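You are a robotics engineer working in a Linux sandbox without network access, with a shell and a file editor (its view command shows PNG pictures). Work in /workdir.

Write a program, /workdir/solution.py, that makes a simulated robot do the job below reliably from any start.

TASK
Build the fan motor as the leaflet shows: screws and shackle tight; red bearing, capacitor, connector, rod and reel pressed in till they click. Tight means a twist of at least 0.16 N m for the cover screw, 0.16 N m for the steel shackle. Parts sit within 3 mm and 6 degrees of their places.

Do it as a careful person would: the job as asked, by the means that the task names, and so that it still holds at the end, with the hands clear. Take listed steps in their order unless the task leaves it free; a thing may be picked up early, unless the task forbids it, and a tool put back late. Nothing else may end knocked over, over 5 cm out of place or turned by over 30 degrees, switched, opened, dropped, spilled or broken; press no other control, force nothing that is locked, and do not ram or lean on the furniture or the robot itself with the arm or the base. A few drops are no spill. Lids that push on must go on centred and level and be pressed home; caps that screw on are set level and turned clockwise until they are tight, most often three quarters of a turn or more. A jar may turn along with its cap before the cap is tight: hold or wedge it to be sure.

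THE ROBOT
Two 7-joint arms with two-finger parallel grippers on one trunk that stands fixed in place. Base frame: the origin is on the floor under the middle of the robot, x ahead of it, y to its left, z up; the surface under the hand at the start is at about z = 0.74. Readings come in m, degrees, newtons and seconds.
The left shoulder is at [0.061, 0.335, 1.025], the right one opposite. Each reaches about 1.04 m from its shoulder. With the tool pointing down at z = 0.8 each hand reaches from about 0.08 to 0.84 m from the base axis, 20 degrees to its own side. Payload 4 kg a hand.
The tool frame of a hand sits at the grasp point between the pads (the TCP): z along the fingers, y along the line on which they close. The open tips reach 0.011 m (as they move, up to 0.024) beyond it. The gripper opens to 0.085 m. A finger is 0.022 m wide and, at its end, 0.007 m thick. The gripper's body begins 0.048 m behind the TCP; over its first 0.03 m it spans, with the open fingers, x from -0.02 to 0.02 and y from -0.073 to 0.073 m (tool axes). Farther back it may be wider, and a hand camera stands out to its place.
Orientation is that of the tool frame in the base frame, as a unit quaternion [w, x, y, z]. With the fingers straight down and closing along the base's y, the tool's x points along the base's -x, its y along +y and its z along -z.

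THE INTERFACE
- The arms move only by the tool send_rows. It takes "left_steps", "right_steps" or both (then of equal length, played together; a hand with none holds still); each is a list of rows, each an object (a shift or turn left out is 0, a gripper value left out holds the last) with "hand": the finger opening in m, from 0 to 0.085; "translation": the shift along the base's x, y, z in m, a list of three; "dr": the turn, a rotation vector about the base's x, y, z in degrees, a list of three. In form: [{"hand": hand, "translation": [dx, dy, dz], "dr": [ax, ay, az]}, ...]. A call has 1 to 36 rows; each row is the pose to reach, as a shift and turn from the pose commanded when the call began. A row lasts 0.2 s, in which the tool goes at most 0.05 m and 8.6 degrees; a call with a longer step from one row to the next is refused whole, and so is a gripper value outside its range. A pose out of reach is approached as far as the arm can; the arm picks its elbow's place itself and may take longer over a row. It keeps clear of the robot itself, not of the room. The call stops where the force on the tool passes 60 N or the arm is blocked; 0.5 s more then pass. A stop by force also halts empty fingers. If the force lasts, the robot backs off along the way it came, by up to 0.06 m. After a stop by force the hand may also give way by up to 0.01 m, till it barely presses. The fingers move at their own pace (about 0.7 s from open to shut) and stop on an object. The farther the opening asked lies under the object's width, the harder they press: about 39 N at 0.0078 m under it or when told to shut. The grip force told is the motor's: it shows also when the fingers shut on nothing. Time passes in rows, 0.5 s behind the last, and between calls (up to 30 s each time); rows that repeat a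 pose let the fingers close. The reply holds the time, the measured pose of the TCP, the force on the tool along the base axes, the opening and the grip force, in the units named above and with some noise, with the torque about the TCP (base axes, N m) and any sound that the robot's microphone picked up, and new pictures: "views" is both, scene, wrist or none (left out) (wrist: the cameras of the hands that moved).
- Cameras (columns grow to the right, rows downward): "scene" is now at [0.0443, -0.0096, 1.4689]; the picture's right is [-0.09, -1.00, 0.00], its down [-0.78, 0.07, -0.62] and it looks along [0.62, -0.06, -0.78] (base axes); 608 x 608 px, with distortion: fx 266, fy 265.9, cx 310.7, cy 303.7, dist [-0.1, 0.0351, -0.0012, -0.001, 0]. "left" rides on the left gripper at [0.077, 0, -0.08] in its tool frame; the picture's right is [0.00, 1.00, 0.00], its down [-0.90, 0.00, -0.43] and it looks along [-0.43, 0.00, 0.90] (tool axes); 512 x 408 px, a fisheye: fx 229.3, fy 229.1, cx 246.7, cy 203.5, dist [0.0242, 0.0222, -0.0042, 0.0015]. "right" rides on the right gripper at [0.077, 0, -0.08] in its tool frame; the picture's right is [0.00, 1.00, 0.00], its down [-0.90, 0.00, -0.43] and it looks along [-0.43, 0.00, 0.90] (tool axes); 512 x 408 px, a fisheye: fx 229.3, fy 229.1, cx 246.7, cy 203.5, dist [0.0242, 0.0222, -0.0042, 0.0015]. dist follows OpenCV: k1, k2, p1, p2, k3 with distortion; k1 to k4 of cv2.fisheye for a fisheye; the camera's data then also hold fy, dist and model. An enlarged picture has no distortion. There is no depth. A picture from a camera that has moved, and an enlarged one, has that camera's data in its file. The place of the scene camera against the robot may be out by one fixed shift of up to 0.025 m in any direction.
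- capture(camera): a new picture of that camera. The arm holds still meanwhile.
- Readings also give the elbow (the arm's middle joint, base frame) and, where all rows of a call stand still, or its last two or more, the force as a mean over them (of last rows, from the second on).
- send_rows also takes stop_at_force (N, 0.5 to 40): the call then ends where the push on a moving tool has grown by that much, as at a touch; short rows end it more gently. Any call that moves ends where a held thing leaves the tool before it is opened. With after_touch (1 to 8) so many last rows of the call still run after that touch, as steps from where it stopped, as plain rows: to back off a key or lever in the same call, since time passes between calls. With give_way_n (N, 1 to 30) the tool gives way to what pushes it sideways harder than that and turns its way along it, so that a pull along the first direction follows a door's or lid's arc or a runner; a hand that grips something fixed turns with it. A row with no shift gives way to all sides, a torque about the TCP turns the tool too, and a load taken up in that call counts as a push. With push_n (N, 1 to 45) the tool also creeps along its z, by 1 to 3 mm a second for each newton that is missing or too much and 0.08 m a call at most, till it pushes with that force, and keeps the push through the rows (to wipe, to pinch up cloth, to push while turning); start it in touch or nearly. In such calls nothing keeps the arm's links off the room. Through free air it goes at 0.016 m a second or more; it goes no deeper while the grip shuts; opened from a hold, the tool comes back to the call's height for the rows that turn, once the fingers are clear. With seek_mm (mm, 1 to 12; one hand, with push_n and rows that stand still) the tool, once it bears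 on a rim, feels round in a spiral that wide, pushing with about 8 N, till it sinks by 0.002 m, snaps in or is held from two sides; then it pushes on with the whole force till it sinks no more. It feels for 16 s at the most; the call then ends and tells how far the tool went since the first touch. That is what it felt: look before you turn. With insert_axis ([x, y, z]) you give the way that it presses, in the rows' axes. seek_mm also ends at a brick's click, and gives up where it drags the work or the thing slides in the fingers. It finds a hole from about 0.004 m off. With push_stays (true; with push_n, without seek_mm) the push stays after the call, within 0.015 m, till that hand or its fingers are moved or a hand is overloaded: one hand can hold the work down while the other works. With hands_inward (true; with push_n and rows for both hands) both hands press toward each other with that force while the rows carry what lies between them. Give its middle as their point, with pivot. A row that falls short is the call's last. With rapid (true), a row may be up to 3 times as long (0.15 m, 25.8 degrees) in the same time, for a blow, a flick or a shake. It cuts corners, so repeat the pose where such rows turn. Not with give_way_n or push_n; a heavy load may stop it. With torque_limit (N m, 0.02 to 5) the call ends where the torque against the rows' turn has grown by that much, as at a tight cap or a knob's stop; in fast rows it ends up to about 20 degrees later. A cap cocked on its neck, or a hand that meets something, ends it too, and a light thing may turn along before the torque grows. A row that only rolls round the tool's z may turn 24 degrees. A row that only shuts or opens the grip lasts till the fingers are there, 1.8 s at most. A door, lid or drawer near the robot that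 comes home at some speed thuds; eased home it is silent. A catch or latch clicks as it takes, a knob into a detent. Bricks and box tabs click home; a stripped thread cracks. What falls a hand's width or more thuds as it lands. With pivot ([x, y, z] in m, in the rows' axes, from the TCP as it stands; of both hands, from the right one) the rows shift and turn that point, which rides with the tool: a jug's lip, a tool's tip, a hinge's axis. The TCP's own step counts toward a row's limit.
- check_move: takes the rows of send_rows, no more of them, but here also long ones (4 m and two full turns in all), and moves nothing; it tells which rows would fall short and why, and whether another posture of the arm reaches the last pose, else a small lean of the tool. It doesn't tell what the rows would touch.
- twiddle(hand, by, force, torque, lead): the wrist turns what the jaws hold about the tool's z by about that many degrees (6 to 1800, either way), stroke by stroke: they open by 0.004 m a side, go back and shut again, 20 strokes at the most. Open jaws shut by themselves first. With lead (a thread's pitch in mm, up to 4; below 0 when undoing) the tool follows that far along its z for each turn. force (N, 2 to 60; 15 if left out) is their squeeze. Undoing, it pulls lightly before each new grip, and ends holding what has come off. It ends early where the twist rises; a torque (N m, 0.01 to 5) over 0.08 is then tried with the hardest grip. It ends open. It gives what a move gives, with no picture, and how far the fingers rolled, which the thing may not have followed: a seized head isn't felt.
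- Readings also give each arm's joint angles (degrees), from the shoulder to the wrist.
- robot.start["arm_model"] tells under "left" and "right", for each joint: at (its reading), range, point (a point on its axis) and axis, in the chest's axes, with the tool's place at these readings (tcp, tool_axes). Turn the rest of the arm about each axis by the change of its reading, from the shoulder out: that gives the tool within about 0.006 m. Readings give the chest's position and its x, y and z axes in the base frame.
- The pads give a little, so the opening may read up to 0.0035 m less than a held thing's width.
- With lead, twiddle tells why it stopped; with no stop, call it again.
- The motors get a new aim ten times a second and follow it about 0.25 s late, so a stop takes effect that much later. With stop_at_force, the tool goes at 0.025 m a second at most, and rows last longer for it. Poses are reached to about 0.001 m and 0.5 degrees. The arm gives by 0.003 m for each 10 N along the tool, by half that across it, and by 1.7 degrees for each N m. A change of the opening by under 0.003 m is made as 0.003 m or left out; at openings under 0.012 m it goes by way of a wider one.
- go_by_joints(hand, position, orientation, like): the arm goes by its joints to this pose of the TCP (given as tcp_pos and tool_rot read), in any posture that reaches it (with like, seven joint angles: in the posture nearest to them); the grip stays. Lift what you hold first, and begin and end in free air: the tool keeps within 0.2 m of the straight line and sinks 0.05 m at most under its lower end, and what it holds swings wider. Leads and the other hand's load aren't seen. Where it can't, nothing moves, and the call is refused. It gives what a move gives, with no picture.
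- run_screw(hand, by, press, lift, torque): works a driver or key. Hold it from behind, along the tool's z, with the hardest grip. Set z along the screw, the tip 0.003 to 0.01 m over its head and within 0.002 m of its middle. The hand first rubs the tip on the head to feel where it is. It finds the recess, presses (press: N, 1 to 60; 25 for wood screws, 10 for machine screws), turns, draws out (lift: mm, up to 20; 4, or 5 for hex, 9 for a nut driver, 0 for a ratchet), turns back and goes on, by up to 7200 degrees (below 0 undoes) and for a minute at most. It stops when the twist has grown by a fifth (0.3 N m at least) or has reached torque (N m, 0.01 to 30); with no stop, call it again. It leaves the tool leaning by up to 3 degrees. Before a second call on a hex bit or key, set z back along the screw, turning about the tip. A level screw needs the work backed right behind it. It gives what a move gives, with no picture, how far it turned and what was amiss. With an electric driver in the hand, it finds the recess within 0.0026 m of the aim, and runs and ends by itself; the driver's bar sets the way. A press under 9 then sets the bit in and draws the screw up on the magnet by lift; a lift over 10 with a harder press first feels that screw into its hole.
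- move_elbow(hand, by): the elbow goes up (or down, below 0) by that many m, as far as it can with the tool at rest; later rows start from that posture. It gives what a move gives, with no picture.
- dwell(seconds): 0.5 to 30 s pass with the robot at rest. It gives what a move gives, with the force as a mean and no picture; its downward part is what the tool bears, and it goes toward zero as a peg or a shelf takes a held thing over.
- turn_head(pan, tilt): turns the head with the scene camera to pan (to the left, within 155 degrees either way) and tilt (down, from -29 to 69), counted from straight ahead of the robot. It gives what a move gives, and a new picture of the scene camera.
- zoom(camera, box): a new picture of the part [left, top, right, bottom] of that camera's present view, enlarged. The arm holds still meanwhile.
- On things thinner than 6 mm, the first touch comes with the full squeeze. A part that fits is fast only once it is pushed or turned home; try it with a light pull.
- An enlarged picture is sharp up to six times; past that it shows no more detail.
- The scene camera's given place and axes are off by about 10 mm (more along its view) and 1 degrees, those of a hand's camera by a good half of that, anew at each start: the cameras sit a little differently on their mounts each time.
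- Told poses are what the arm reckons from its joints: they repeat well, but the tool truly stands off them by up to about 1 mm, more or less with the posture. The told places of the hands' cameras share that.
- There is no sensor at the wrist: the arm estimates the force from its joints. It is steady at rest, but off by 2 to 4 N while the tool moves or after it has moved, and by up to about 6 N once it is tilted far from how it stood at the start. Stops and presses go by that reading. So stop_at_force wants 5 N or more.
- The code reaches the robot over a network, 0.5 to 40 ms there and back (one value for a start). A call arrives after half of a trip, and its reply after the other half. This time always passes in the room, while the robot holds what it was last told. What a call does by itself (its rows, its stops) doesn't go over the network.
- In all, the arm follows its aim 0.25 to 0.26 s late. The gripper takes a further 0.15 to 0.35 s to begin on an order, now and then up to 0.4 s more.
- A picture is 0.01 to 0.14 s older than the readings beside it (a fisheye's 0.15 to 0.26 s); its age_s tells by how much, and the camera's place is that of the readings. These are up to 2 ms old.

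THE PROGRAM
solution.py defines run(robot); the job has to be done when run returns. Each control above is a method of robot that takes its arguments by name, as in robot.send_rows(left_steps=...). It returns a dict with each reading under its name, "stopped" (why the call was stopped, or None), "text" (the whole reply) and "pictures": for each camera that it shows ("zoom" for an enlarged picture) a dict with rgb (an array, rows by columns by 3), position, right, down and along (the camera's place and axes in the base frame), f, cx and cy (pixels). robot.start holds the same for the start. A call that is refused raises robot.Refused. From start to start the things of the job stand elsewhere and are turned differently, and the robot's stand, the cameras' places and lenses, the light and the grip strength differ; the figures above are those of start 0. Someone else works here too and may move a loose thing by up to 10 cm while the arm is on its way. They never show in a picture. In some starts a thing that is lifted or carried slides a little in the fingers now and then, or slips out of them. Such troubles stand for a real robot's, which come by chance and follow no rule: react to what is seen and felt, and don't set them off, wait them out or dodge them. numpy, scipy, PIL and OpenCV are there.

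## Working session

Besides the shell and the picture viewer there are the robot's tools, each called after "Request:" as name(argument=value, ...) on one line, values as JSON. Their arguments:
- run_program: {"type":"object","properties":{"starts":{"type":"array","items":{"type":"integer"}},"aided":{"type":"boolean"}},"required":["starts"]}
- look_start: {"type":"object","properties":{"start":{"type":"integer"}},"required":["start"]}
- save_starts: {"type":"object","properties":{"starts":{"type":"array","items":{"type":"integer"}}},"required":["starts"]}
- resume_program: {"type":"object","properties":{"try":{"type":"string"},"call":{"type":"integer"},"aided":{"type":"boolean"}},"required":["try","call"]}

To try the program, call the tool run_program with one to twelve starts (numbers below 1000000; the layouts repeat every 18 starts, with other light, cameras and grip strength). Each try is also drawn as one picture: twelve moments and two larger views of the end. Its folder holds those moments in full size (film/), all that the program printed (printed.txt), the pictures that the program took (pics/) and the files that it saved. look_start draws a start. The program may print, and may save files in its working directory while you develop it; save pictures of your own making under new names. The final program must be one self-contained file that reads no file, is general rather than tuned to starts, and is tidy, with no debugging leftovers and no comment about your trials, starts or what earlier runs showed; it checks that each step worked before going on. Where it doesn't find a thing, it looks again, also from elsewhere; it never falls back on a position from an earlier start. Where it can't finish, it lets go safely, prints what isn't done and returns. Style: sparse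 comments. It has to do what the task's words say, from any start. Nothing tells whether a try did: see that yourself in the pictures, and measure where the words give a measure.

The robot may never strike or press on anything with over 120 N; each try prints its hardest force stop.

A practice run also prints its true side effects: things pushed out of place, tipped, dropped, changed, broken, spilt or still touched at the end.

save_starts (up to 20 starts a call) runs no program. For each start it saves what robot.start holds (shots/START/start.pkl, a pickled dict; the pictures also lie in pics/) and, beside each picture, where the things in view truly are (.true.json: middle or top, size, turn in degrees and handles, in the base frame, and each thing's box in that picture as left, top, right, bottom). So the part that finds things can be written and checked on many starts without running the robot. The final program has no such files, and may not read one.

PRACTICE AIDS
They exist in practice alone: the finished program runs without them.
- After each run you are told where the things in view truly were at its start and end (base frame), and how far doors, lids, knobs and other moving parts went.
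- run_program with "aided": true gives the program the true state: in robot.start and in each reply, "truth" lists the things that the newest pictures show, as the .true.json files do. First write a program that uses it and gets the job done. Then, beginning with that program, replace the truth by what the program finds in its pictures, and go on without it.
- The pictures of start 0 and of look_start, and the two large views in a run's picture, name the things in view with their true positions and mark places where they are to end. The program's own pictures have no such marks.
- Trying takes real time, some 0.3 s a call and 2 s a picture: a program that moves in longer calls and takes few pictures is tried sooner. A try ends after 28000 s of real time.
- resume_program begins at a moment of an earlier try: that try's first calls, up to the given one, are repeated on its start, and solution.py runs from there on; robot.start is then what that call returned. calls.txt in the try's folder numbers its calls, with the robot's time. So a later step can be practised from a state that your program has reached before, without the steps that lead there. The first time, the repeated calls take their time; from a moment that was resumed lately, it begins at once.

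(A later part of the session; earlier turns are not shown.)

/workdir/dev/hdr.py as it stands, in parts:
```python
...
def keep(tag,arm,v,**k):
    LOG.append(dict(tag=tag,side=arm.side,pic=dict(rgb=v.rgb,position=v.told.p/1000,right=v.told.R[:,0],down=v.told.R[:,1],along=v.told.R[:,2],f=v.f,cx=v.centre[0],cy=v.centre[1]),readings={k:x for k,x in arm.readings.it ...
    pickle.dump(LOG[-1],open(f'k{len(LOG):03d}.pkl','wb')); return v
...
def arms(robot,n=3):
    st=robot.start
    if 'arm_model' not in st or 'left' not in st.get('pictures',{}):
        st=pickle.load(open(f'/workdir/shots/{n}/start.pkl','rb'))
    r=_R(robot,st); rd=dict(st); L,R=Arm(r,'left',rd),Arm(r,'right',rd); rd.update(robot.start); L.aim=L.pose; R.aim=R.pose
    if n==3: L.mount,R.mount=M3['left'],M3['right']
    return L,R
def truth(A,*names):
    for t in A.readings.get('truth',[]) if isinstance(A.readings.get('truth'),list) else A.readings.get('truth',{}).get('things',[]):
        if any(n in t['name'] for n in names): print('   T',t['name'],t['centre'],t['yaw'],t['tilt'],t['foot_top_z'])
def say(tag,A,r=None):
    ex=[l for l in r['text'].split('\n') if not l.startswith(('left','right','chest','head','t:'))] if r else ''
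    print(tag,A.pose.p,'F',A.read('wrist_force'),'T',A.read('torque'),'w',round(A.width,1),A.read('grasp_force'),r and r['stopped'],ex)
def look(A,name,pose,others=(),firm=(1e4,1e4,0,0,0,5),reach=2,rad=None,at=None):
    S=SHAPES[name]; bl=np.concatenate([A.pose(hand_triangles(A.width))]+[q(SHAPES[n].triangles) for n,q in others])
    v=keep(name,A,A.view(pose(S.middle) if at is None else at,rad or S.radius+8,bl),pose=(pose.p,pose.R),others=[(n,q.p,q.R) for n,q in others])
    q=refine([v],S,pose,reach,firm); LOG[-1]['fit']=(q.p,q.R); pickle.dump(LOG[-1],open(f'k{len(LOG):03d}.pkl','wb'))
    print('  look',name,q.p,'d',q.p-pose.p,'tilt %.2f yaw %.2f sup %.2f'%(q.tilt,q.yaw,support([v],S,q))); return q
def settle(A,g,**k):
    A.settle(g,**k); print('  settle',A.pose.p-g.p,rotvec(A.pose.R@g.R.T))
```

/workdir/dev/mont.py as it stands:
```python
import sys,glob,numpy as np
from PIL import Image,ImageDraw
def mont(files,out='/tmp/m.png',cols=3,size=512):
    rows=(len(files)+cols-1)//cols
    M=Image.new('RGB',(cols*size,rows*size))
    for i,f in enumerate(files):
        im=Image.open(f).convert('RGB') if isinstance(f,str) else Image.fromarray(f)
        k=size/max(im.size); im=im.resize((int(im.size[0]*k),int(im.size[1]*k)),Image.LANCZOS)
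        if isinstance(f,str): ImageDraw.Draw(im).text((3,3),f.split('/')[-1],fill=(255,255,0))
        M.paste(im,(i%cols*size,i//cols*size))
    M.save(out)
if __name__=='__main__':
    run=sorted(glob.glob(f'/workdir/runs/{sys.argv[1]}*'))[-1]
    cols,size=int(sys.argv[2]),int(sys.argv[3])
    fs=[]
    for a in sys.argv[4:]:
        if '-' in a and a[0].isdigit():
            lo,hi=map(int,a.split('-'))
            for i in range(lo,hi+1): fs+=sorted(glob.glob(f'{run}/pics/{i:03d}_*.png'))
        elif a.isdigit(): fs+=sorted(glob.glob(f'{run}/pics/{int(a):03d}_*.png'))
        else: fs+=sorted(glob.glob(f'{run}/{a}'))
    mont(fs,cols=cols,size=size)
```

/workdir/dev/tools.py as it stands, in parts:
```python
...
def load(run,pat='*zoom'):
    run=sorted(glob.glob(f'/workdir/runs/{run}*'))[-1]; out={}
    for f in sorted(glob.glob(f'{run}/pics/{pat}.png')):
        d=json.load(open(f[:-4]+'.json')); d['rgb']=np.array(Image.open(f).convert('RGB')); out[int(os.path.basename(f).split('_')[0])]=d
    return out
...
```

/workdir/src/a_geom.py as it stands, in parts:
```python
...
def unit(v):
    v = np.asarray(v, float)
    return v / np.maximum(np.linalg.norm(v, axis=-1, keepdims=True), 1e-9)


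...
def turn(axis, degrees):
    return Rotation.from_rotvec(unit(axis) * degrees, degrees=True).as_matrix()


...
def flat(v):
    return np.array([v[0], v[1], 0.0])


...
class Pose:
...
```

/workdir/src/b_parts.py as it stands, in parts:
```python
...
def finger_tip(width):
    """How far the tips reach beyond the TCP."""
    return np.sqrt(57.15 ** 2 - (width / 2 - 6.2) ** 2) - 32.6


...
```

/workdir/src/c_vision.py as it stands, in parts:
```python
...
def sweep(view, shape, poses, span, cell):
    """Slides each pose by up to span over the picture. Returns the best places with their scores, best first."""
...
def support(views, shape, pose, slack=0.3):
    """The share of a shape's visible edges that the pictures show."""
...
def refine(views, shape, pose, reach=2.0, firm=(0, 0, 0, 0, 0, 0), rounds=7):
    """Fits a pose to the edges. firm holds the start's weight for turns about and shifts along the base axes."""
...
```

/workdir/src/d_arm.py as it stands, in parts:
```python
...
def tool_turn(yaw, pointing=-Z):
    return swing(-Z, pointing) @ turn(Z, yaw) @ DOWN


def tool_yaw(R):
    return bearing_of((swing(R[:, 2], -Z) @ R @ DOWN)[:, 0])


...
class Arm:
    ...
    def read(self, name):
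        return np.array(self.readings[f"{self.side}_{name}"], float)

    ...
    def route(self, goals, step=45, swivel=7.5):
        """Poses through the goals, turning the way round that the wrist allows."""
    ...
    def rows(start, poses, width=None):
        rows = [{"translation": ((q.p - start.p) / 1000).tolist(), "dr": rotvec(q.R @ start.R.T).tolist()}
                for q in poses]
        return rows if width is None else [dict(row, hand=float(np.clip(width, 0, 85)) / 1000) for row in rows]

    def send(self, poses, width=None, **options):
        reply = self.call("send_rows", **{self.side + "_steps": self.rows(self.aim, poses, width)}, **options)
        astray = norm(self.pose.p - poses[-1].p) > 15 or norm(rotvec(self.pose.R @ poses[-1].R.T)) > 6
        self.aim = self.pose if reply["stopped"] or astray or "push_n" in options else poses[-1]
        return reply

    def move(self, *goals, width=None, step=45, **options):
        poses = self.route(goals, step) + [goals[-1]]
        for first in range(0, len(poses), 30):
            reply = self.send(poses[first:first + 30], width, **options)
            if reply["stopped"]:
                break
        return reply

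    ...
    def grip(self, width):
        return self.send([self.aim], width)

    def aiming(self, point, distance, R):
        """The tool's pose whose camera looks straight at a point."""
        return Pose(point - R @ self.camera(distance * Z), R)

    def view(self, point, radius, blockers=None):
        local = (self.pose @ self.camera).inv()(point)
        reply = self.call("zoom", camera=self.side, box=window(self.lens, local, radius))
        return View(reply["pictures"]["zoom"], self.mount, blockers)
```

View /tmp/m.png

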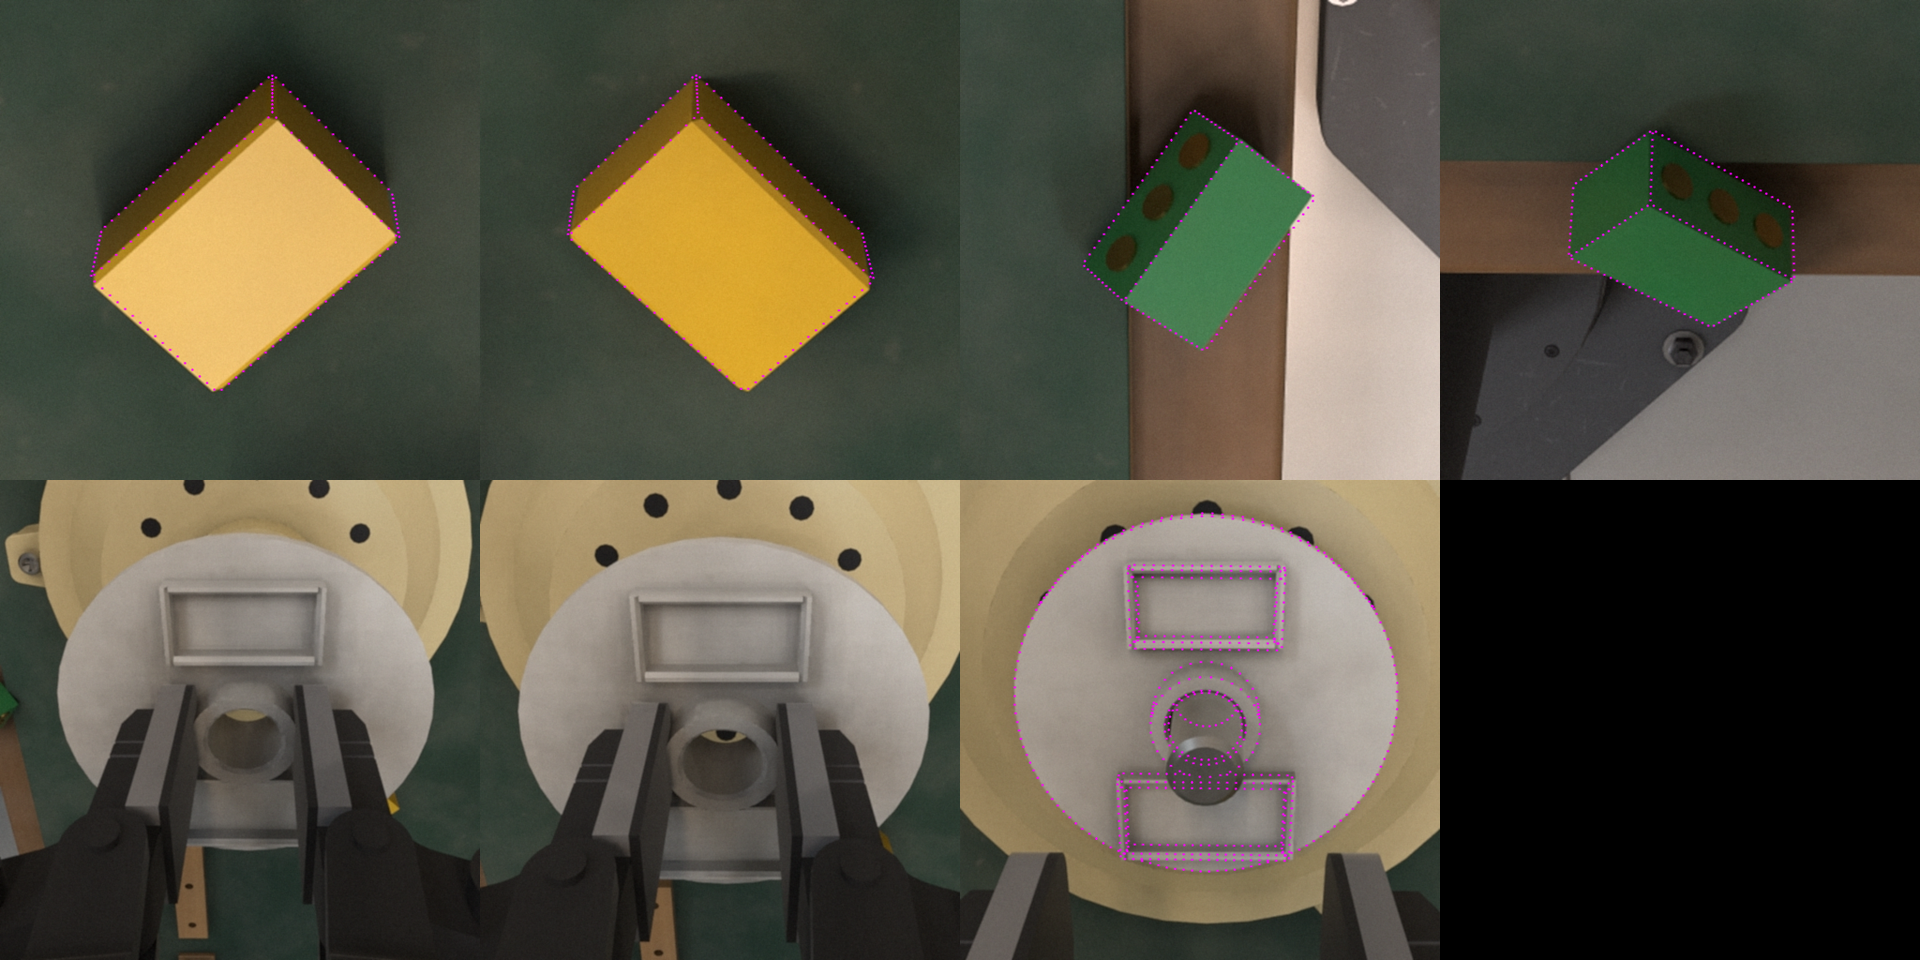

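```bash
cd /workdir; tail -1 runs/020*/calls.txt; cat >> dev/hdr.py <<'E'
def job(A,name,pose,level,width,goal,entry,yaw=90,yaw2=None,others=(),high=1020,depth=1.5,force=8):
    print('==',name); Rm=tool_turn(yaw); g=lambda q:Pose(q.p+Z*(level+finger_tip(width)),Rm)
    A.move(Pose(np.r_[A.pose.p[:2],high],A.pose.R),Pose(np.r_[g(pose).p[:2],high],Rm),g(pose)+Z*70,width=width+18)
    pose=look(A,name,pose,reach=3,firm=(1e4,1e4,0,0,0,1e4))
    A.move(g(pose)+Z*5,step=20); settle(A,g(pose),sway=(1,1,.5)); say('grip',A,A.grip(width-10))
    rel=A.pose.inv()@pose; A.move(A.aim+Z*40,step=20)
    hov=goal@rel.inv()+Z*(entry+20)
    A.move(Pose(np.r_[A.pose.p[:2],max(high,hov.p[2])],A.pose.R),Pose(np.r_[hov.p[:2],max(high,hov.p[2])],hov.R),hov)
    held=look(A,name,A.pose@rel,firm=(.1,.1,0,0,0,1)); rel=A.pose.inv()@held
    G=goal@rel.inv(); settle(A,G+Z*(entry+3)); say('insert',A,A.move(G-Z*depth,stop_at_force=force,step=5)); print('  at',(A.pose@rel).p); truth(A,name)
    return rel
E
cat > solution.py <<'E'
exec(open('/workdir/dev/hdr.py').read())
def run(robot):
    L,R=arms(robot); A=R
    A.move(Pose((434,-89,960),tool_turn(180)))
    st=look(A,'bracket',Pose((434,-88.5,811)),firm=(1e3,1e3,0,0,0,1e3))
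    rel=job(A,'rod',Pose((584,-215,752.4)),95,20.5,Pose(st.p+Z*19),23,yaw=180)
    for f in (10,20,30,40): say(f'push {f}',A,A.send([A.aim]*6,push_n=f)); truth(A,'rod')
    A.grip(40); A.move(A.aim+Z*70); rod=look(A,'rod',Pose(st.p+Z*19),reach=5,firm=(.1,.1,1,0,0,0)); truth(A,'rod')
    A.move(Pose((400,-400,1080),tool_turn(180)))
    A=L; c=Pose((567,315,789),turn(X,-12)); c=c-c.R@SHAPES['canopy'].middle
    A.move(A.aiming(np.array([567,315,789.]),280,tool_turn(180)))
    v=keep('canopy',A,A.view(np.array([567,315,789.]),80)); S=SHAPES['canopy']; ps=[]
    for az in range(0,360,30):
        Rr=turn(turn(Z,az)@X,12); ps.append(Pose(np.array([567,315,789.])-Rr@S.middle,Rr))
    f=sweep(v,S,ps,10,1.5); c=refine([v],S,f[0][1],4,(0,0,1,0,0,1)); print(c.p,c.R[:,2],support([v],S,c))
    G=Pose(c((0,0,62+finger_tip(36))),tool_turn(180,-c.R[:,2]))
    A.move(G+c.R[:,2]*50,width=55); c=look(A,'canopy',c,reach=3,firm=(0,0,1,0,0,1));  G=Pose(c((0,0,62+finger_tip(36))),tool_turn(180,-c.R[:,2]))
    A.move(G,step=15); say('grip',A,A.grip(25)); rel=A.pose.inv()@c
    A.move(A.aim+Z*60,Pose((540,280,1100),tool_turn(180)),Pose((434,-89,1080),tool_turn(180)))
    held=look(A,'canopy',A.pose@rel,firm=(.1,.1,1,0,0,0)); rel=A.pose.inv()@held
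    G=Pose(rod.p,turn(Z,held.yaw))@rel.inv(); settle(A,G+Z*95); keep('x',A,A.view(rod.p+Z*140,40))
    say('insert',A,A.move(G+Z*25,stop_at_force=8,step=8)); print((A.pose@rel).p)
    say('insert',A,A.move(G-Z*15,stop_at_force=8,step=8)); print((A.pose@rel).p); truth(A,'canopy','rod')
    A.grip(55); A.move(A.aim+Z*130); truth(A,'canopy','rod');  keep('x',A,A.view(rod.p+Z*60,90))
E
```

```text
335 530.8 s send_rows
```

Request:
resume_program(try="020_start3", call=335, aided=true)

```text
start 3: the program ran to its end; ended at 596 s after 41 calls; force stops 0; side effects: none; picture: runs/021_start3/film.png
truly, at the start (base frame, m): rotor ring middle [0.404, 0.21, 0.759], turned -90.0 degrees; copper stator middle [0.554, 0.09, 0.802], turned -90.0 degrees; brass spacer middle [0.414, -0.231, 0.756], turned -7.0 degrees; blue bearing middle [0.584, -0.09, 0.757], turned -90.0 degrees; top motor cover middle [0.522, -0.365, 0.769], turned -90.0 degrees; white bracket middle [0.384, 0.06, 0.763], turned -90.0 degrees; brown canopy middle [0.567, 0.315, 0.789], turned 169.0 degrees; red bearing middle [0.584, -0.025, 0.757], turned -90.0 degrees; yellow capacitor middle [0.487, -0.233, 0.76], turned 24.0 degrees; green connector middle [0.299, -0.178, 0.754], turned -180.0 degrees; short down rod middle [0.584, -0.215, 0.821], turned -90.0 degrees; steel shackle middle [0.394, -0.445, 0.777], turned -90.0 degrees; rubber reel middle [0.394, -0.39, 0.769], turned -90.0 degrees; cross screwdriver middle [0.337, -0.365, 0.767], turned -90.0 degrees; lower motor cover middle [0.427, -0.09, 0.766], turned -90.0 degrees; fan job board middle [0.469, -0.09, 0.754], turned -90.0 degrees
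truly, at the end (base frame, m): copper stator middle [0.434, -0.09, 0.804], turned -92.0 degrees; blue bearing middle [0.434, -0.091, 0.805], turned -92.0 degrees; top motor cover middle [0.427, -0.091, 0.798], turned -92.0 degrees; brown canopy middle [0.435, -0.09, 0.855], turned 171.0 degrees; cover screw middle [0.614, -0.13, 0.755], turned 41.0 degrees; cover screw middle [0.519, -0.491, 0.743], turned -170.0 degrees; yellow capacitor middle [0.487, -0.233, 0.76], turned -175.0 degrees; green connector middle [0.298, -0.178, 0.753], turned 180.0 degrees; short down rod middle [0.434, -0.09, 0.9], turned -90.0 degrees; steel shackle middle [0.394, -0.445, 0.777], turned -90.0 degrees; rubber reel middle [0.394, -0.39, 0.769], turned -90.0 degrees; lower motor cover middle [0.427, -0.09, 0.766], turned -91.0 degrees; fan job board middle [0.469, -0.09, 0.754], turned -90.0 degrees; cross screwdriver middle [0.338, -0.37, 0.767], turned -91.0 degrees; fan leaflet middle [0.798, -0.109, 0.873], turned -74.0 degrees
lt 0.41 yaw -0.21 sup 0.44
  settle [ 0.21 -0.02 -0.37] [ 0.17 -0.41  0.36]
insert [433.8 -89.7 951.6] F [-0.5  0.8  0.8] T [ 0.06 -0.05  0.02] w 20.9 32.5 stopped in row 7 (right hand): the force on the tool changed by as much as was asked; the commanded pose now lies on the row's line, as far along as the tool got ["stopped in row 7 (right hand): the force on the tool changed by as much as was asked; the commanded pose now lies on the row's line, as far along as the tool got"]
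  at [433.58 -89.16 832.13]
   T short down rod [0.435, -0.089, 0.901] -90.0 0 [0.832, 0.971]
push 10 [434.5 -89.6 951.5] F [-1.   0.2  8.1] T [-0.07  0.08  0.02] w 20.9 32.3 None []
   T short down rod [0.435, -0.089, 0.901] -90.0 0 [0.831, 0.971]
push 20 [435.4 -88.7 950.4] F [-1.6 -1.  17.8] T [-0.08  0.1   0.02] w 20.9 31.9 None ['heard: snap']
   T short down rod [0.436, -0.089, 0.9] -90.0 1 [0.83, 0.97]
push 30 [436.6 -88.4 943.4] F [-2.3 -1.7 23.9] T [-0.15 -0.16  0.12] w 20.9 32.8 None []
   T short down rod [0.437, -0.088, 0.9] -90.0 1 [0.83, 0.97]
push 40 [437.1 -88.1 926.6] F [-1.  -2.2 25.3] T [-0.19  0.06  0.  ] w 20.9 33.3 None []
   T short down rod [0.436, -0.088, 0.9] -90.0 1 [0.83, 0.97]
  look rod [434.57 -88.21 832.22] d [0.85 0.87 2.22] tilt 0.48 yaw -0.01 sup 0.54
   T short down rod [0.435, -0.088, 0.9] -90.0 0 [0.831, 0.97]
[566.41 306.92 750.92] [0.   0.21 0.98] 0.5892118863686387
  look canopy [566.3  307.68 751.04] d [-0.11  0.77  0.12] tilt 12.15 yaw 0.04 sup 0.54
grip [566.8 325.4 834.3] F [-0.4  0.4  0.8] T [-0.09 -0.18 -0.24] w 35.6 34.3 None []
  look canopy [434.13 -89.81 995.22] d [0.44 0.35 0.04] tilt 0.42 yaw 0.01 sup 0.43
  settle [-0.78 -0.01  0.2 ] [-0.39 -0.05  0.  ]
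insert [434.3 -89.2 942.2] F [-0.5  0.3  0.2] T [-0.1  -0.17 -0.01] w 35.6 35.1 None []
[434.56 -88.63 857.12]
insert [435.  -89.2 921.4] F [ 0.2 -0.2  0.7] T [-0.05 -0.08 -0.14] w 35.6 35.0 stopped in row 5 (left hand): the force on the tool changed by as much as was asked; the commanded pose now lies on the row's line, as far along as the tool got ["stopped in row 5 (left hand): the force on the tool changed by as much as was asked; the commanded pose now lies on the row's line, as far along as the tool got"]
[435.6  -88.97 836.32]
   T brown canopy [0.435, -0.089, 0.875] 169.0 0 [0.835, 0.914]
   T short down rod [0.435, -0.09, 0.9] -90.0 0 [0.83, 0.97]
   T brown canopy [0.435, -0.09, 0.855] 171.0 0 [0.816, 0.894]
   T short down rod [0.434, -0.09, 0.9] -90.0 0 [0.831, 0.97]
```

```bash
cd /workdir; tail -1 runs/021*/calls.txt; cat > solution.py <<'E'
exec(open('/workdir/dev/hdr.py').read())
def run(robot):
    L,R=arms(robot); A=R
    L.move(L.aim+Z*30,Pose((400,400,1080),tool_turn(180)))
    A.move(Pose((420,-89,1030),tool_turn(180)),width=40)
    v=keep('rod',A,A.view(np.array([434,-90,950.]),40)); rod=refine([v],SHAPES['rod'],Pose((434.3,-89.7,830.5)),3,(1e3,1e3,1,0,0,1e3)); print(rod.p)
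    rel=job(A,'shackle',Pose((394,-445,752.4)),22,29,Pose(rod.p+Z*133),6,yaw=270,high=1070,depth=3)
    keep('x',A,A.view(rod.p+Z*140,40))
    axis=(A.pose@rel).p; z=A.pose.p[2]; print(A.read('joint angles'))
    P=lambda yaw,z:Pose(np.r_[axis[:2],z]-tool_turn(yaw)@flat(rel.p),tool_turn(yaw))
    y0=tool_yaw(A.pose.R)
    for i in range(5):
        r=A.send([P(y0-22.5*k,z-1-.1*k) for k in range(1,9)]+[P(y0-180,z-1.8)],torque_limit=.25); z=A.pose.p[2]
        print(i,A.pose.p,A.read('wrist_force'),A.read('torque')[2],round(tool_yaw(A.pose.R)),r['stopped'],[(x['name'][-4:],x['yaw'],x['foot_top_z'][0],x['tilt']) for x in A.readings['truth'] if x['name'][-3:] in('kle','rod','opy','tor')],r['t'])
        if r['stopped']: break
        A.grip(54); A.send([P(y0-180+22.5*k,z) for k in range(1,9)]+[P(y0,z)]); A.grip(20)
E
```

```text
376 595.6 s zoom
```

Request:
resume_program(try="021_start3", call=375, aided=true)

```text
start 3: the program ran to its end; ended at 673 s after 38 calls; force stops 0; side effects: cf shackle is still touched; picture: runs/022_start3/film.png
truly, at the start (base frame, m): rotor ring middle [0.404, 0.21, 0.759], turned -90.0 degrees; copper stator middle [0.554, 0.09, 0.802], turned -90.0 degrees; brass spacer middle [0.414, -0.231, 0.756], turned -7.0 degrees; blue bearing middle [0.584, -0.09, 0.757], turned -90.0 degrees; top motor cover middle [0.522, -0.365, 0.769], turned -90.0 degrees; white bracket middle [0.384, 0.06, 0.763], turned -90.0 degrees; brown canopy middle [0.567, 0.315, 0.789], turned 169.0 degrees; red bearing middle [0.584, -0.025, 0.757], turned -90.0 degrees; yellow capacitor middle [0.487, -0.233, 0.76], turned 24.0 degrees; green connector middle [0.299, -0.178, 0.754], turned -180.0 degrees; short down rod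 middle [0.584, -0.215, 0.821], turned -90.0 degrees; steel shackle middle [0.394, -0.445, 0.777], turned -90.0 degrees; rubber reel middle [0.394, -0.39, 0.769], turned -90.0 degrees; cross screwdriver middle [0.337, -0.365, 0.767], turned -90.0 degrees; lower motor cover middle [0.427, -0.09, 0.766], turned -90.0 degrees; fan job board middle [0.469, -0.09, 0.754], turned -90.0 degrees
truly, at the end (base frame, m): copper stator middle [0.434, -0.09, 0.805], turned -96.0 degrees; top motor cover middle [0.427, -0.09, 0.798], turned -92.0 degrees; white bracket middle [0.434, -0.09, 0.82], turned -96.0 degrees; brown canopy middle [0.435, -0.09, 0.855], turned 169.0 degrees; cover screw middle [0.614, -0.13, 0.755], turned 41.0 degrees; cover screw middle [0.35, -0.088, 0.781], turned 88.0 degrees; yellow capacitor middle [0.487, -0.233, 0.76], turned -177.0 degrees; green connector middle [0.298, -0.178, 0.753], turned 180.0 degrees; short down rod middle [0.435, -0.09, 0.9], turned -101.0 degrees; steel shackle middle [0.435, -0.09, 0.982], turned 90.0 degrees; rubber reel middle [0.394, -0.39, 0.769], turned -90.0 degrees; lower motor cover middle [0.427, -0.089, 0.766], turned -91.0 degrees; fan job board middle [0.469, -0.09, 0.754], turned -90.0 degrees; cross screwdriver middle [0.338, -0.37, 0.767], turned -91.0 degrees; fan leaflet middle [0.798, -0.109, 0.873], turned -74.0 degrees
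[434.09 -89.92 830.5 ]
== shackle
  look shackle [ 393.   -444.43  752.4 ] d [-1.    0.57  0.  ] tilt 0.00 yaw 0.29 sup 0.42
  settle [-0.1   0.23  0.16] [ 0.08 -0.08  0.16]
grip [ 393.  -444.3  798.6] F [ 0.   0.4 -0.4] T [ 0.02 -0.03  0.12] w 28.8 33.8 None []
  look shackle [433.08 -89.05 990.13] d [-1.23  0.61  0.43] tilt 0.36 yaw -0.50 sup 0.43
  settle [ 0.2  -0.35  0.14] [ 0.02 -0.36 -0.02]
insert [ 436.2  -90.1 1007.9] F [0.7 1.3 5.3] T [-0.16  0.23  0.22] w 28.8 33.7 None []
  at [434.32 -89.62 962.15]
   T steel shackle [0.436, -0.091, 0.986] -90.0 0 [0.961, 1.011]
[  3.6  27.4 -43.9  86.2  18.4  74.8  40.5]
0 [ 434.1  -89.  1006.9] [ 0.5 -0.9  3. ] 0.01 89 None [('ator', -94.0, 0.757, 0), ('nopy', 172.0, 0.816, 0), ('itor', -179.0, 0.752, 90), ('ctor', 180.0, 0.74, 68), (' rod', -99.0, 0.83, 0), ('ckle', 90.0, 0.96, 0)] 632.3
1 [ 433.9  -88.5 1006. ] [ 1.  -0.2  2.6] 0.02 90 None [('ator', -95.0, 0.757, 1), ('nopy', 171.0, 0.815, 1), ('itor', -179.0, 0.752, 90), ('ctor', 180.0, 0.74, 68), (' rod', -99.0, 0.83, 1), ('ckle', -90.0, 0.959, 1)] 641.0
2 [ 433.1  -88.6 1004.8] [0.6 0.4 4. ] -0.03 90 None [('ator', -95.0, 0.757, 1), ('nopy', 170.0, 0.815, 1), ('itor', -179.0, 0.752, 90), ('ctor', 180.0, 0.74, 68), (' rod', -100.0, 0.83, 1), ('ckle', 90.0, 0.958, 1)] 649.8
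3 [ 433.7  -88.9 1004.1] [0.7 0.3 2.7] 0.03 90 None [('ator', -96.0, 0.757, 0), ('nopy', 170.0, 0.816, 0), ('itor', -179.0, 0.752, 90), ('ctor', 180.0, 0.74, 68), (' rod', -100.0, 0.83, 0), ('ckle', -90.0, 0.957, 0)] 658.0
4 [ 433.7  -88.6 1002.9] [ 0.7 -1.2  3.1] 0.08 90 None [('ator', -97.0, 0.757, 0), ('nopy', 169.0, 0.816, 0), ('itor', -179.0, 0.752, 90), ('ctor', 180.0, 0.74, 68), (' rod', -101.0, 0.83, 0), ('ckle', 90.0, 0.957, 0)] 666.9
```

```bash
cd /workdir; tail -1 runs/022*/calls.txt; cat > solution.py <<'E'
exec(open('/workdir/dev/hdr.py').read())
def run(robot):
    L,R=arms(robot); A=R
    axis=np.array([434.4,-89.8,0]); rel=np.array([0.5,1.5,0]); z=A.pose.p[2]; axis=flat(A.pose.p); y0=270
    H=Pose((434.4,-89.8,924),tool_turn(-90,unit([0,-1,-.2]))); H=H-H.R[:,2]*10
    print(robot.check_move(left_steps=L.rows(L.aim,L.route([H-H.R[:,2]*90,H],90,12)))['text'])
    say('L',L,L.move(H-H.R[:,2]*90,width=45)); print(L.read('joint angles'),L.read('elbow'))
    rod=look(L,'rod',Pose((434.4,-89.8,830.5)),reach=4,firm=(1e3,1e3,1,0,1,1e3),at=np.array([434,-90,935.]),rad=50)
    H=Pose(np.r_[rod.p[:2],924],H.R)-H.R[:,2]*10
    L.move(H,step=20); settle(L,H); say('hold',L,L.grip(0)); say('R',R)
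    P=lambda yaw,z:Pose(np.r_[axis[:2],z],tool_turn(yaw))
    info=lambda r:print(A.pose.p,A.read('wrist_force'),A.read('torque')[2],L.read('torque')[2],round(tool_yaw(A.pose.R)),r['stopped'] and r['stopped'][:50],[(x['name'][-4:],x['yaw'],x['foot_top_z'][0]) for x in A.readings['truth'] if x['name'][-4:] in('ckle',' rod','ator')],[l for l in r['text'].split('\n') if 'heard' in l])
    for i in range(6):
        r=A.send([P(y0-22.5*k,z-1-.1*k) for k in range(1,9)]+[P(y0-180,z-1.8)],torque_limit=.2); z=A.pose.p[2]; info(r)
        if r['stopped']: break
        A.grip(54); A.send([P(y0-180+22.5*k,z) for k in range(1,9)]+[P(y0,z)]); A.grip(20)
    keep('x',L,L.view(np.array([434,-90,955.]),35))
    y=tool_yaw(A.pose.R)
    for k in range(1,7): info(A.send([P(y-5*k,z)]*2))
E
```

```text
413 672.6 s send_rows
```

Request:
resume_program(try="022_start3", call=413, aided=true)

```text
start 3: the program ran to its end; ended at 696 s after 16 calls; force stops 0; side effects: cf rod is still touched; cf shackle is still touched; picture: runs/023_start3/film.png
truly, at the start (base frame, m): rotor ring middle [0.404, 0.21, 0.759], turned -90.0 degrees; copper stator middle [0.554, 0.09, 0.802], turned -90.0 degrees; brass spacer middle [0.414, -0.231, 0.756], turned -7.0 degrees; blue bearing middle [0.584, -0.09, 0.757], turned -90.0 degrees; top motor cover middle [0.522, -0.365, 0.769], turned -90.0 degrees; white bracket middle [0.384, 0.06, 0.763], turned -90.0 degrees; brown canopy middle [0.567, 0.315, 0.789], turned 169.0 degrees; red bearing middle [0.584, -0.025, 0.757], turned -90.0 degrees; yellow capacitor middle [0.487, -0.233, 0.76], turned 24.0 degrees; green connector middle [0.299, -0.178, 0.754], turned -180.0 degrees; short down rod middle [0.584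, -0.215, 0.821], turned -90.0 degrees; steel shackle middle [0.394, -0.445, 0.777], turned -90.0 degrees; rubber reel middle [0.394, -0.39, 0.769], turned -90.0 degrees; cross screwdriver middle [0.337, -0.365, 0.767], turned -90.0 degrees; lower motor cover middle [0.427, -0.09, 0.766], turned -90.0 degrees; fan job board middle [0.469, -0.09, 0.754], turned -90.0 degrees
truly, at the end (base frame, m): top motor cover middle [0.427, -0.09, 0.798], turned -92.0 degrees; brown canopy middle [0.435, -0.089, 0.855], turned 146.0 degrees; cover screw middle [0.614, -0.13, 0.755], turned 41.0 degrees; cover screw middle [0.519, -0.491, 0.743], turned -170.0 degrees; yellow capacitor middle [0.487, -0.233, 0.76], turned -178.0 degrees; green connector middle [0.298, -0.178, 0.753], turned 180.0 degrees; short down rod middle [0.435, -0.089, 0.9], turned -124.0 degrees; steel shackle middle [0.435, -0.089, 0.981], turned -116.0 degrees; rubber reel middle [0.394, -0.39, 0.769], turned -90.0 degrees; lower motor cover middle [0.427, -0.089, 0.766], turned -91.0 degrees; fan job board middle [0.469, -0.09, 0.754], turned -90.0 degrees; cross screwdriver middle [0.338, -0.37, 0.767], turned -91.0 degrees; fan leaflet middle [0.798, -0.109, 0.873], turned -74.0 degrees
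every row is in reach
L [433.9   8.2 944.1] F [ 1.9  2.3 -0.6] T [-0.14 -0.12 -0.34] w 44.9 0.0 None []
[ 23.1  49.7  28.7 121.6 -95.6  98.9 -13.7] [0.36 0.21 1.29]
  look rod [434.64 -89.75 830.5 ] d [0.24 0.05 0.  ] tilt 0.00 yaw -0.00 sup 0.52
  settle [-0.34 -0.05  0.14] [-0.12  0.4  -0.02]
hold [435.2 -79.9 926.2] F [4.5 1.4 0. ] T [-0.17 -0.06 -0.38] w 20.5 35.9 None []
R [ 434.8  -89.4 1003. ] F [-1.5  0.6  1.4] T [-0.06  0.04  0.04] w 28.8 28.7 None 
[ 434.6  -90.4 1002.1] [-1.7  0.6  0.5] -0.08 -0.32 92 stopped in row 9 (right hand): the torque grew by  [(' rod', -103.0, 0.831), ('ckle', -88.0, 0.956)] []
[ 434.6  -89.9 1002.1] [-0.3 -1.  -0.6] 0.38 -0.63 89 None [(' rod', -104.0, 0.831), ('ckle', -91.0, 0.956)] []
[ 434.6  -90.  1002. ] [-0.2 -0.3  0.4] 0.37 -0.63 84 None [(' rod', -104.0, 0.831), ('ckle', -96.0, 0.956)] []
[ 434.5  -89.3 1002.1] [-1.   0.4 -0.1] 0.53 -0.76 79 None [(' rod', -109.0, 0.83), ('ckle', -101.0, 0.956)] []
[ 434.7  -88.9 1002.2] [-1.9  1.5 -0.1] 0.49 -0.54 74 None [(' rod', -114.0, 0.83), ('ckle', -106.0, 0.956)] []
[ 434.4  -89.3 1002.2] [-0.3  1.8  0.6] 0.5 -0.5 69 None [(' rod', -119.0, 0.83), ('ckle', -111.0, 0.956)] []
[ 434.7  -89.2 1002.2] [-0.9  1.4  0.5] 0.2 -0.49 64 None [(' rod', -124.0, 0.83), ('ckle', -116.0, 0.956)] []
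```

```bash
cd /workdir; tail -8 runs/023*/calls.txt; cat > solution.py <<'E'
exec(open('/workdir/dev/hdr.py').read())
def run(robot):
    L,R=arms(robot); A=R
    R.grip(54); R.move(R.aim+Z*60); L.grip(45); L.move(L.aim-L.aim.R[:,2]*90,Pose((400,400,1080),tool_turn(180)))
    sh=look(A,'shackle',Pose((434.5,-89.6,956),turn(Z,-1)),reach=3,firm=(1e3,1e3,0,0,0,1e3))
    S=SHAPES['reel']; reel=Pose((394-18,-390,769),turn(Y,90)); Rm=tool_turn(180)
    g=lambda q:Pose(q(S.middle)+Z*(finger_tip(33)-7),Rm)
    A.move(Pose((394,-390,1070),Rm),g(reel)+Z*70,width=50); reel=look(A,'reel',reel,reach=3,firm=(1e3,1e3,0,0,0,1e3))
    A.move(g(reel)+Z*5,step=20); settle(A,g(reel),sway=(1,1,.5)); say('grip',A,A.grip(22)); rel=A.pose.inv()@reel
    goal=sh@Pose((-18,0,38.9),turn(Y,90))
    A.move(A.aim+Z*40,step=20); A.move(Pose((394,-390,1070),Rm),goal@rel.inv()+Z*45)
    held=look(A,'reel',A.pose@rel,firm=(.1,1e3,.1,0,0,1)); rel=A.pose.inv()@held
    sh=look(A,'shackle',sh,[('reel',held)],reach=2,firm=(1e3,1e3,0,0,0,1e3)); goal=sh@Pose((-18,0,38.9),turn(Y,90))
    G=goal@rel.inv(); settle(A,G+Z*32); say('ins',A,A.move(G-Z*1,step=5,stop_at_force=7)); print(A.pose.p-G.p); keep('x',A,A.view(sh.p+Z*40,35))
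    for f in (10,15,20,30): say(f'push {f}',A,A.send([A.aim]*5,push_n=f)); print(A.pose.p-G.p); truth(A,'reel')
    A.grip(50); A.move(A.aim+Z*50); look(A,'reel',goal,[('shackle',sh)],firm=(.1,1e3,.1,0,0,0)); truth(A,'reel','shackle')
E
```

```text
422 689.8 s send_rows
423 689.9 s zoom
424 690.8 s send_rows
425 691.8 s send_rows
426 692.7 s send_rows
427 693.7 s send_rows
428 694.6 s send_rows
429 695.5 s send_rows
```

Request:
resume_program(try="023_start3", call=424, aided=true)

```text
start 3: the program ran to its end; ended at 733 s after 26 calls; force stops 0; side effects: none; picture: runs/024_start3/film.png
truly, at the start (base frame, m): rotor ring middle [0.404, 0.21, 0.759], turned -90.0 degrees; copper stator middle [0.554, 0.09, 0.802], turned -90.0 degrees; brass spacer middle [0.414, -0.231, 0.756], turned -7.0 degrees; blue bearing middle [0.584, -0.09, 0.757], turned -90.0 degrees; top motor cover middle [0.522, -0.365, 0.769], turned -90.0 degrees; white bracket middle [0.384, 0.06, 0.763], turned -90.0 degrees; brown canopy middle [0.567, 0.315, 0.789], turned 169.0 degrees; red bearing middle [0.584, -0.025, 0.757], turned -90.0 degrees; yellow capacitor middle [0.487, -0.233, 0.76], turned 24.0 degrees; green connector middle [0.299, -0.178, 0.754], turned -180.0 degrees; short down rod middle [0.584, -0.215, 0.821], turned -90.0 degrees; steel shackle middle [0.394, -0.445, 0.777], turned -90.0 degrees; rubber reel middle [0.394, -0.39, 0.769], turned -90.0 degrees; cross screwdriver middle [0.337, -0.365, 0.767], turned -90.0 degrees; lower motor cover middle [0.427, -0.09, 0.766], turned -90.0 degrees; fan job board middle [0.469, -0.09, 0.754], turned -90.0 degrees
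truly, at the end (base frame, m): top motor cover middle [0.427, -0.09, 0.798], turned -92.0 degrees; brown canopy middle [0.434, -0.09, 0.855], turned 166.0 degrees; cover screw middle [0.614, -0.13, 0.755], turned 41.0 degrees; cover screw middle [0.519, -0.491, 0.743], turned -170.0 degrees; yellow capacitor middle [0.487, -0.233, 0.76], turned -178.0 degrees; green connector middle [0.298, -0.178, 0.753], turned 180.0 degrees; short down rod middle [0.434, -0.09, 0.9], turned -104.0 degrees; steel shackle middle [0.434, -0.09, 0.981], turned -91.0 degrees; rubber reel middle [0.434, -0.09, 0.996], turned -90.0 degrees; lower motor cover middle [0.427, -0.089, 0.766], turned -91.0 degrees; fan job board middle [0.469, -0.09, 0.754], turned -90.0 degrees; cross screwdriver middle [0.338, -0.37, 0.767], turned -91.0 degrees; fan leaflet middle [0.798, -0.109, 0.873], turned -74.0 degrees
  look shackle [434.16 -90.43 956.  ] d [-0.34 -0.83  0.  ] tilt 0.00 yaw -0.79 sup 0.51
  look reel [ 376.32 -389.4   769.  ] d [0.32 0.6  0.  ] tilt 90.00 yaw 0.41 sup 0.41
  settle [ 0.08  0.07 -0.21] [-0.   -0.11 -0.57]
grip [ 394.4 -389.2  785.6] F [0.9 0.3 0.6] T [-0.11  0.13  0.15] w 30.8 34.7 None []
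  look reel [ 415.65  -87.73 1039.79] d [-0.4   1.71  0.02] tilt 90.23 yaw -2.08 sup 0.35
  look shackle [434.23 -89.43 956.  ] d [0.07 1.   0.  ] tilt 0.00 yaw -0.77 sup 0.49
  settle [0.14 0.1  0.11] [ 0.33 -0.34 -0.03]
ins [ 434.8  -90.3 1011.2] F [0.5 1.4 2.6] T [-0.24  0.16  0.05] w 33.2 36.4 stopped in row 8 (right hand): the force on the tool changed by as much as was asked; the commanded pose now lies on the row's line, as far along as the tool got ["stopped in row 8 (right hand): the force on the tool changed by as much as was asked; the commanded pose now lies on the row's line, as far along as the tool got"]
[ 0.04  0.1  -0.29]
push 10 [ 435.6  -89.9 1011. ] F [-0.6  0.8  8.6] T [-0.13  0.05  0.06] w 33.2 36.0 None []
[ 0.84  0.5  -0.49]
   T rubber reel [0.435, -0.09, 0.995] -90.0 0 [0.979, 1.012]
push 15 [ 435.6  -90.1 1010.8] F [-0.8  1.4 15.4] T [-0.18  0.08  0.03] w 33.2 35.3 None []
[ 0.84  0.3  -0.69]
   T rubber reel [0.435, -0.09, 0.995] -90.0 0 [0.978, 1.012]
push 20 [ 435.9  -89.9 1010.8] F [-1.2  0.7 19.6] T [-0.12  0.1   0.06] w 33.2 35.5 None ['heard: snap']
[ 1.14  0.5  -0.69]
   T rubber reel [0.436, -0.09, 0.995] -90.0 0 [0.978, 1.012]
push 30 [ 437.3  -89.9 1010.6] F [-1.5  0.  29.3] T [-0.09  0.18  0.02] w 33.2 35.9 None []
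[ 2.54  0.5  -0.89]
   T rubber reel [0.437, -0.09, 0.995] -90.0 0 [0.978, 1.012]
  look reel [417.37 -88.96 997.64] d [1.14 0.23 2.74] tilt 90.00 yaw 0.10 sup 0.55
   T steel shackle [0.434, -0.09, 0.981] -91.0 0 [0.956, 1.006]
   T rubber reel [0.434, -0.09, 0.996] -90.0 0 [0.979, 1.013]
```

```bash
cd /workdir; cat > dev/truth.py <<'E'
import json,glob,numpy as np
def things(s):
    out={}
    for f in glob.glob(f'/workdir/shots/{s}/pics/*.true.json'):
        for x in json.load(open(f))['things']: out[(x['name'],tuple(x['centre']))]=x
    return list(out.values())
E
python3 - <<'E'
import sys; sys.path.insert(0,'/workdir/dev')
from truth import *
for s in range(18):
    T=things(s); b=[x for x in T if x['name']=='lower motor cover'][0]; B=np.array(b['centre'][:2])*1000+[42,0]
    lf=[x for x in T if 'leaflet' in x['name']]
    far=[(x['name'].split()[-1],*(np.array(x['centre'][:2])*1000-B).round().astype(int).tolist(),x['tilt']) for x in T if x['name'] not in('fan job board','fan leaflet') and (abs(x['centre'][0]*1000-B[0])>140 or abs(x['centre'][1]*1000-B[1])>370)]
    print(s,B,[((np.array(x['centre'])*1000-[*B,0]).round().tolist(),x['yaw'],x['tilt'],x['size'],x['foot_top_z']) for x in lf],far)
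E
```

```text
Traceback (most recent call last):
  File "<stdin>", line 4, in <module>
IndexError: list index out of range
```

```bash
cd /workdir; python3 - <<'E'
import sys; sys.path.insert(0,'/workdir/dev')
from mont import mont
from PIL import Image
import numpy as np
mont([np.array(Image.open(f'/workdir/shots/{s}/pics/000_scene.png').convert('RGB'))[100:480,40:608] for s in range(18)],cols=5,size=400)
im=Image.open('/tmp/m.png'); a=np.array(im); a=np.concatenate([a[i*400:i*400+268] for i in range(4)]); Image.fromarray(a).save('/tmp/m.png')
E
```

```text
(no output)
```

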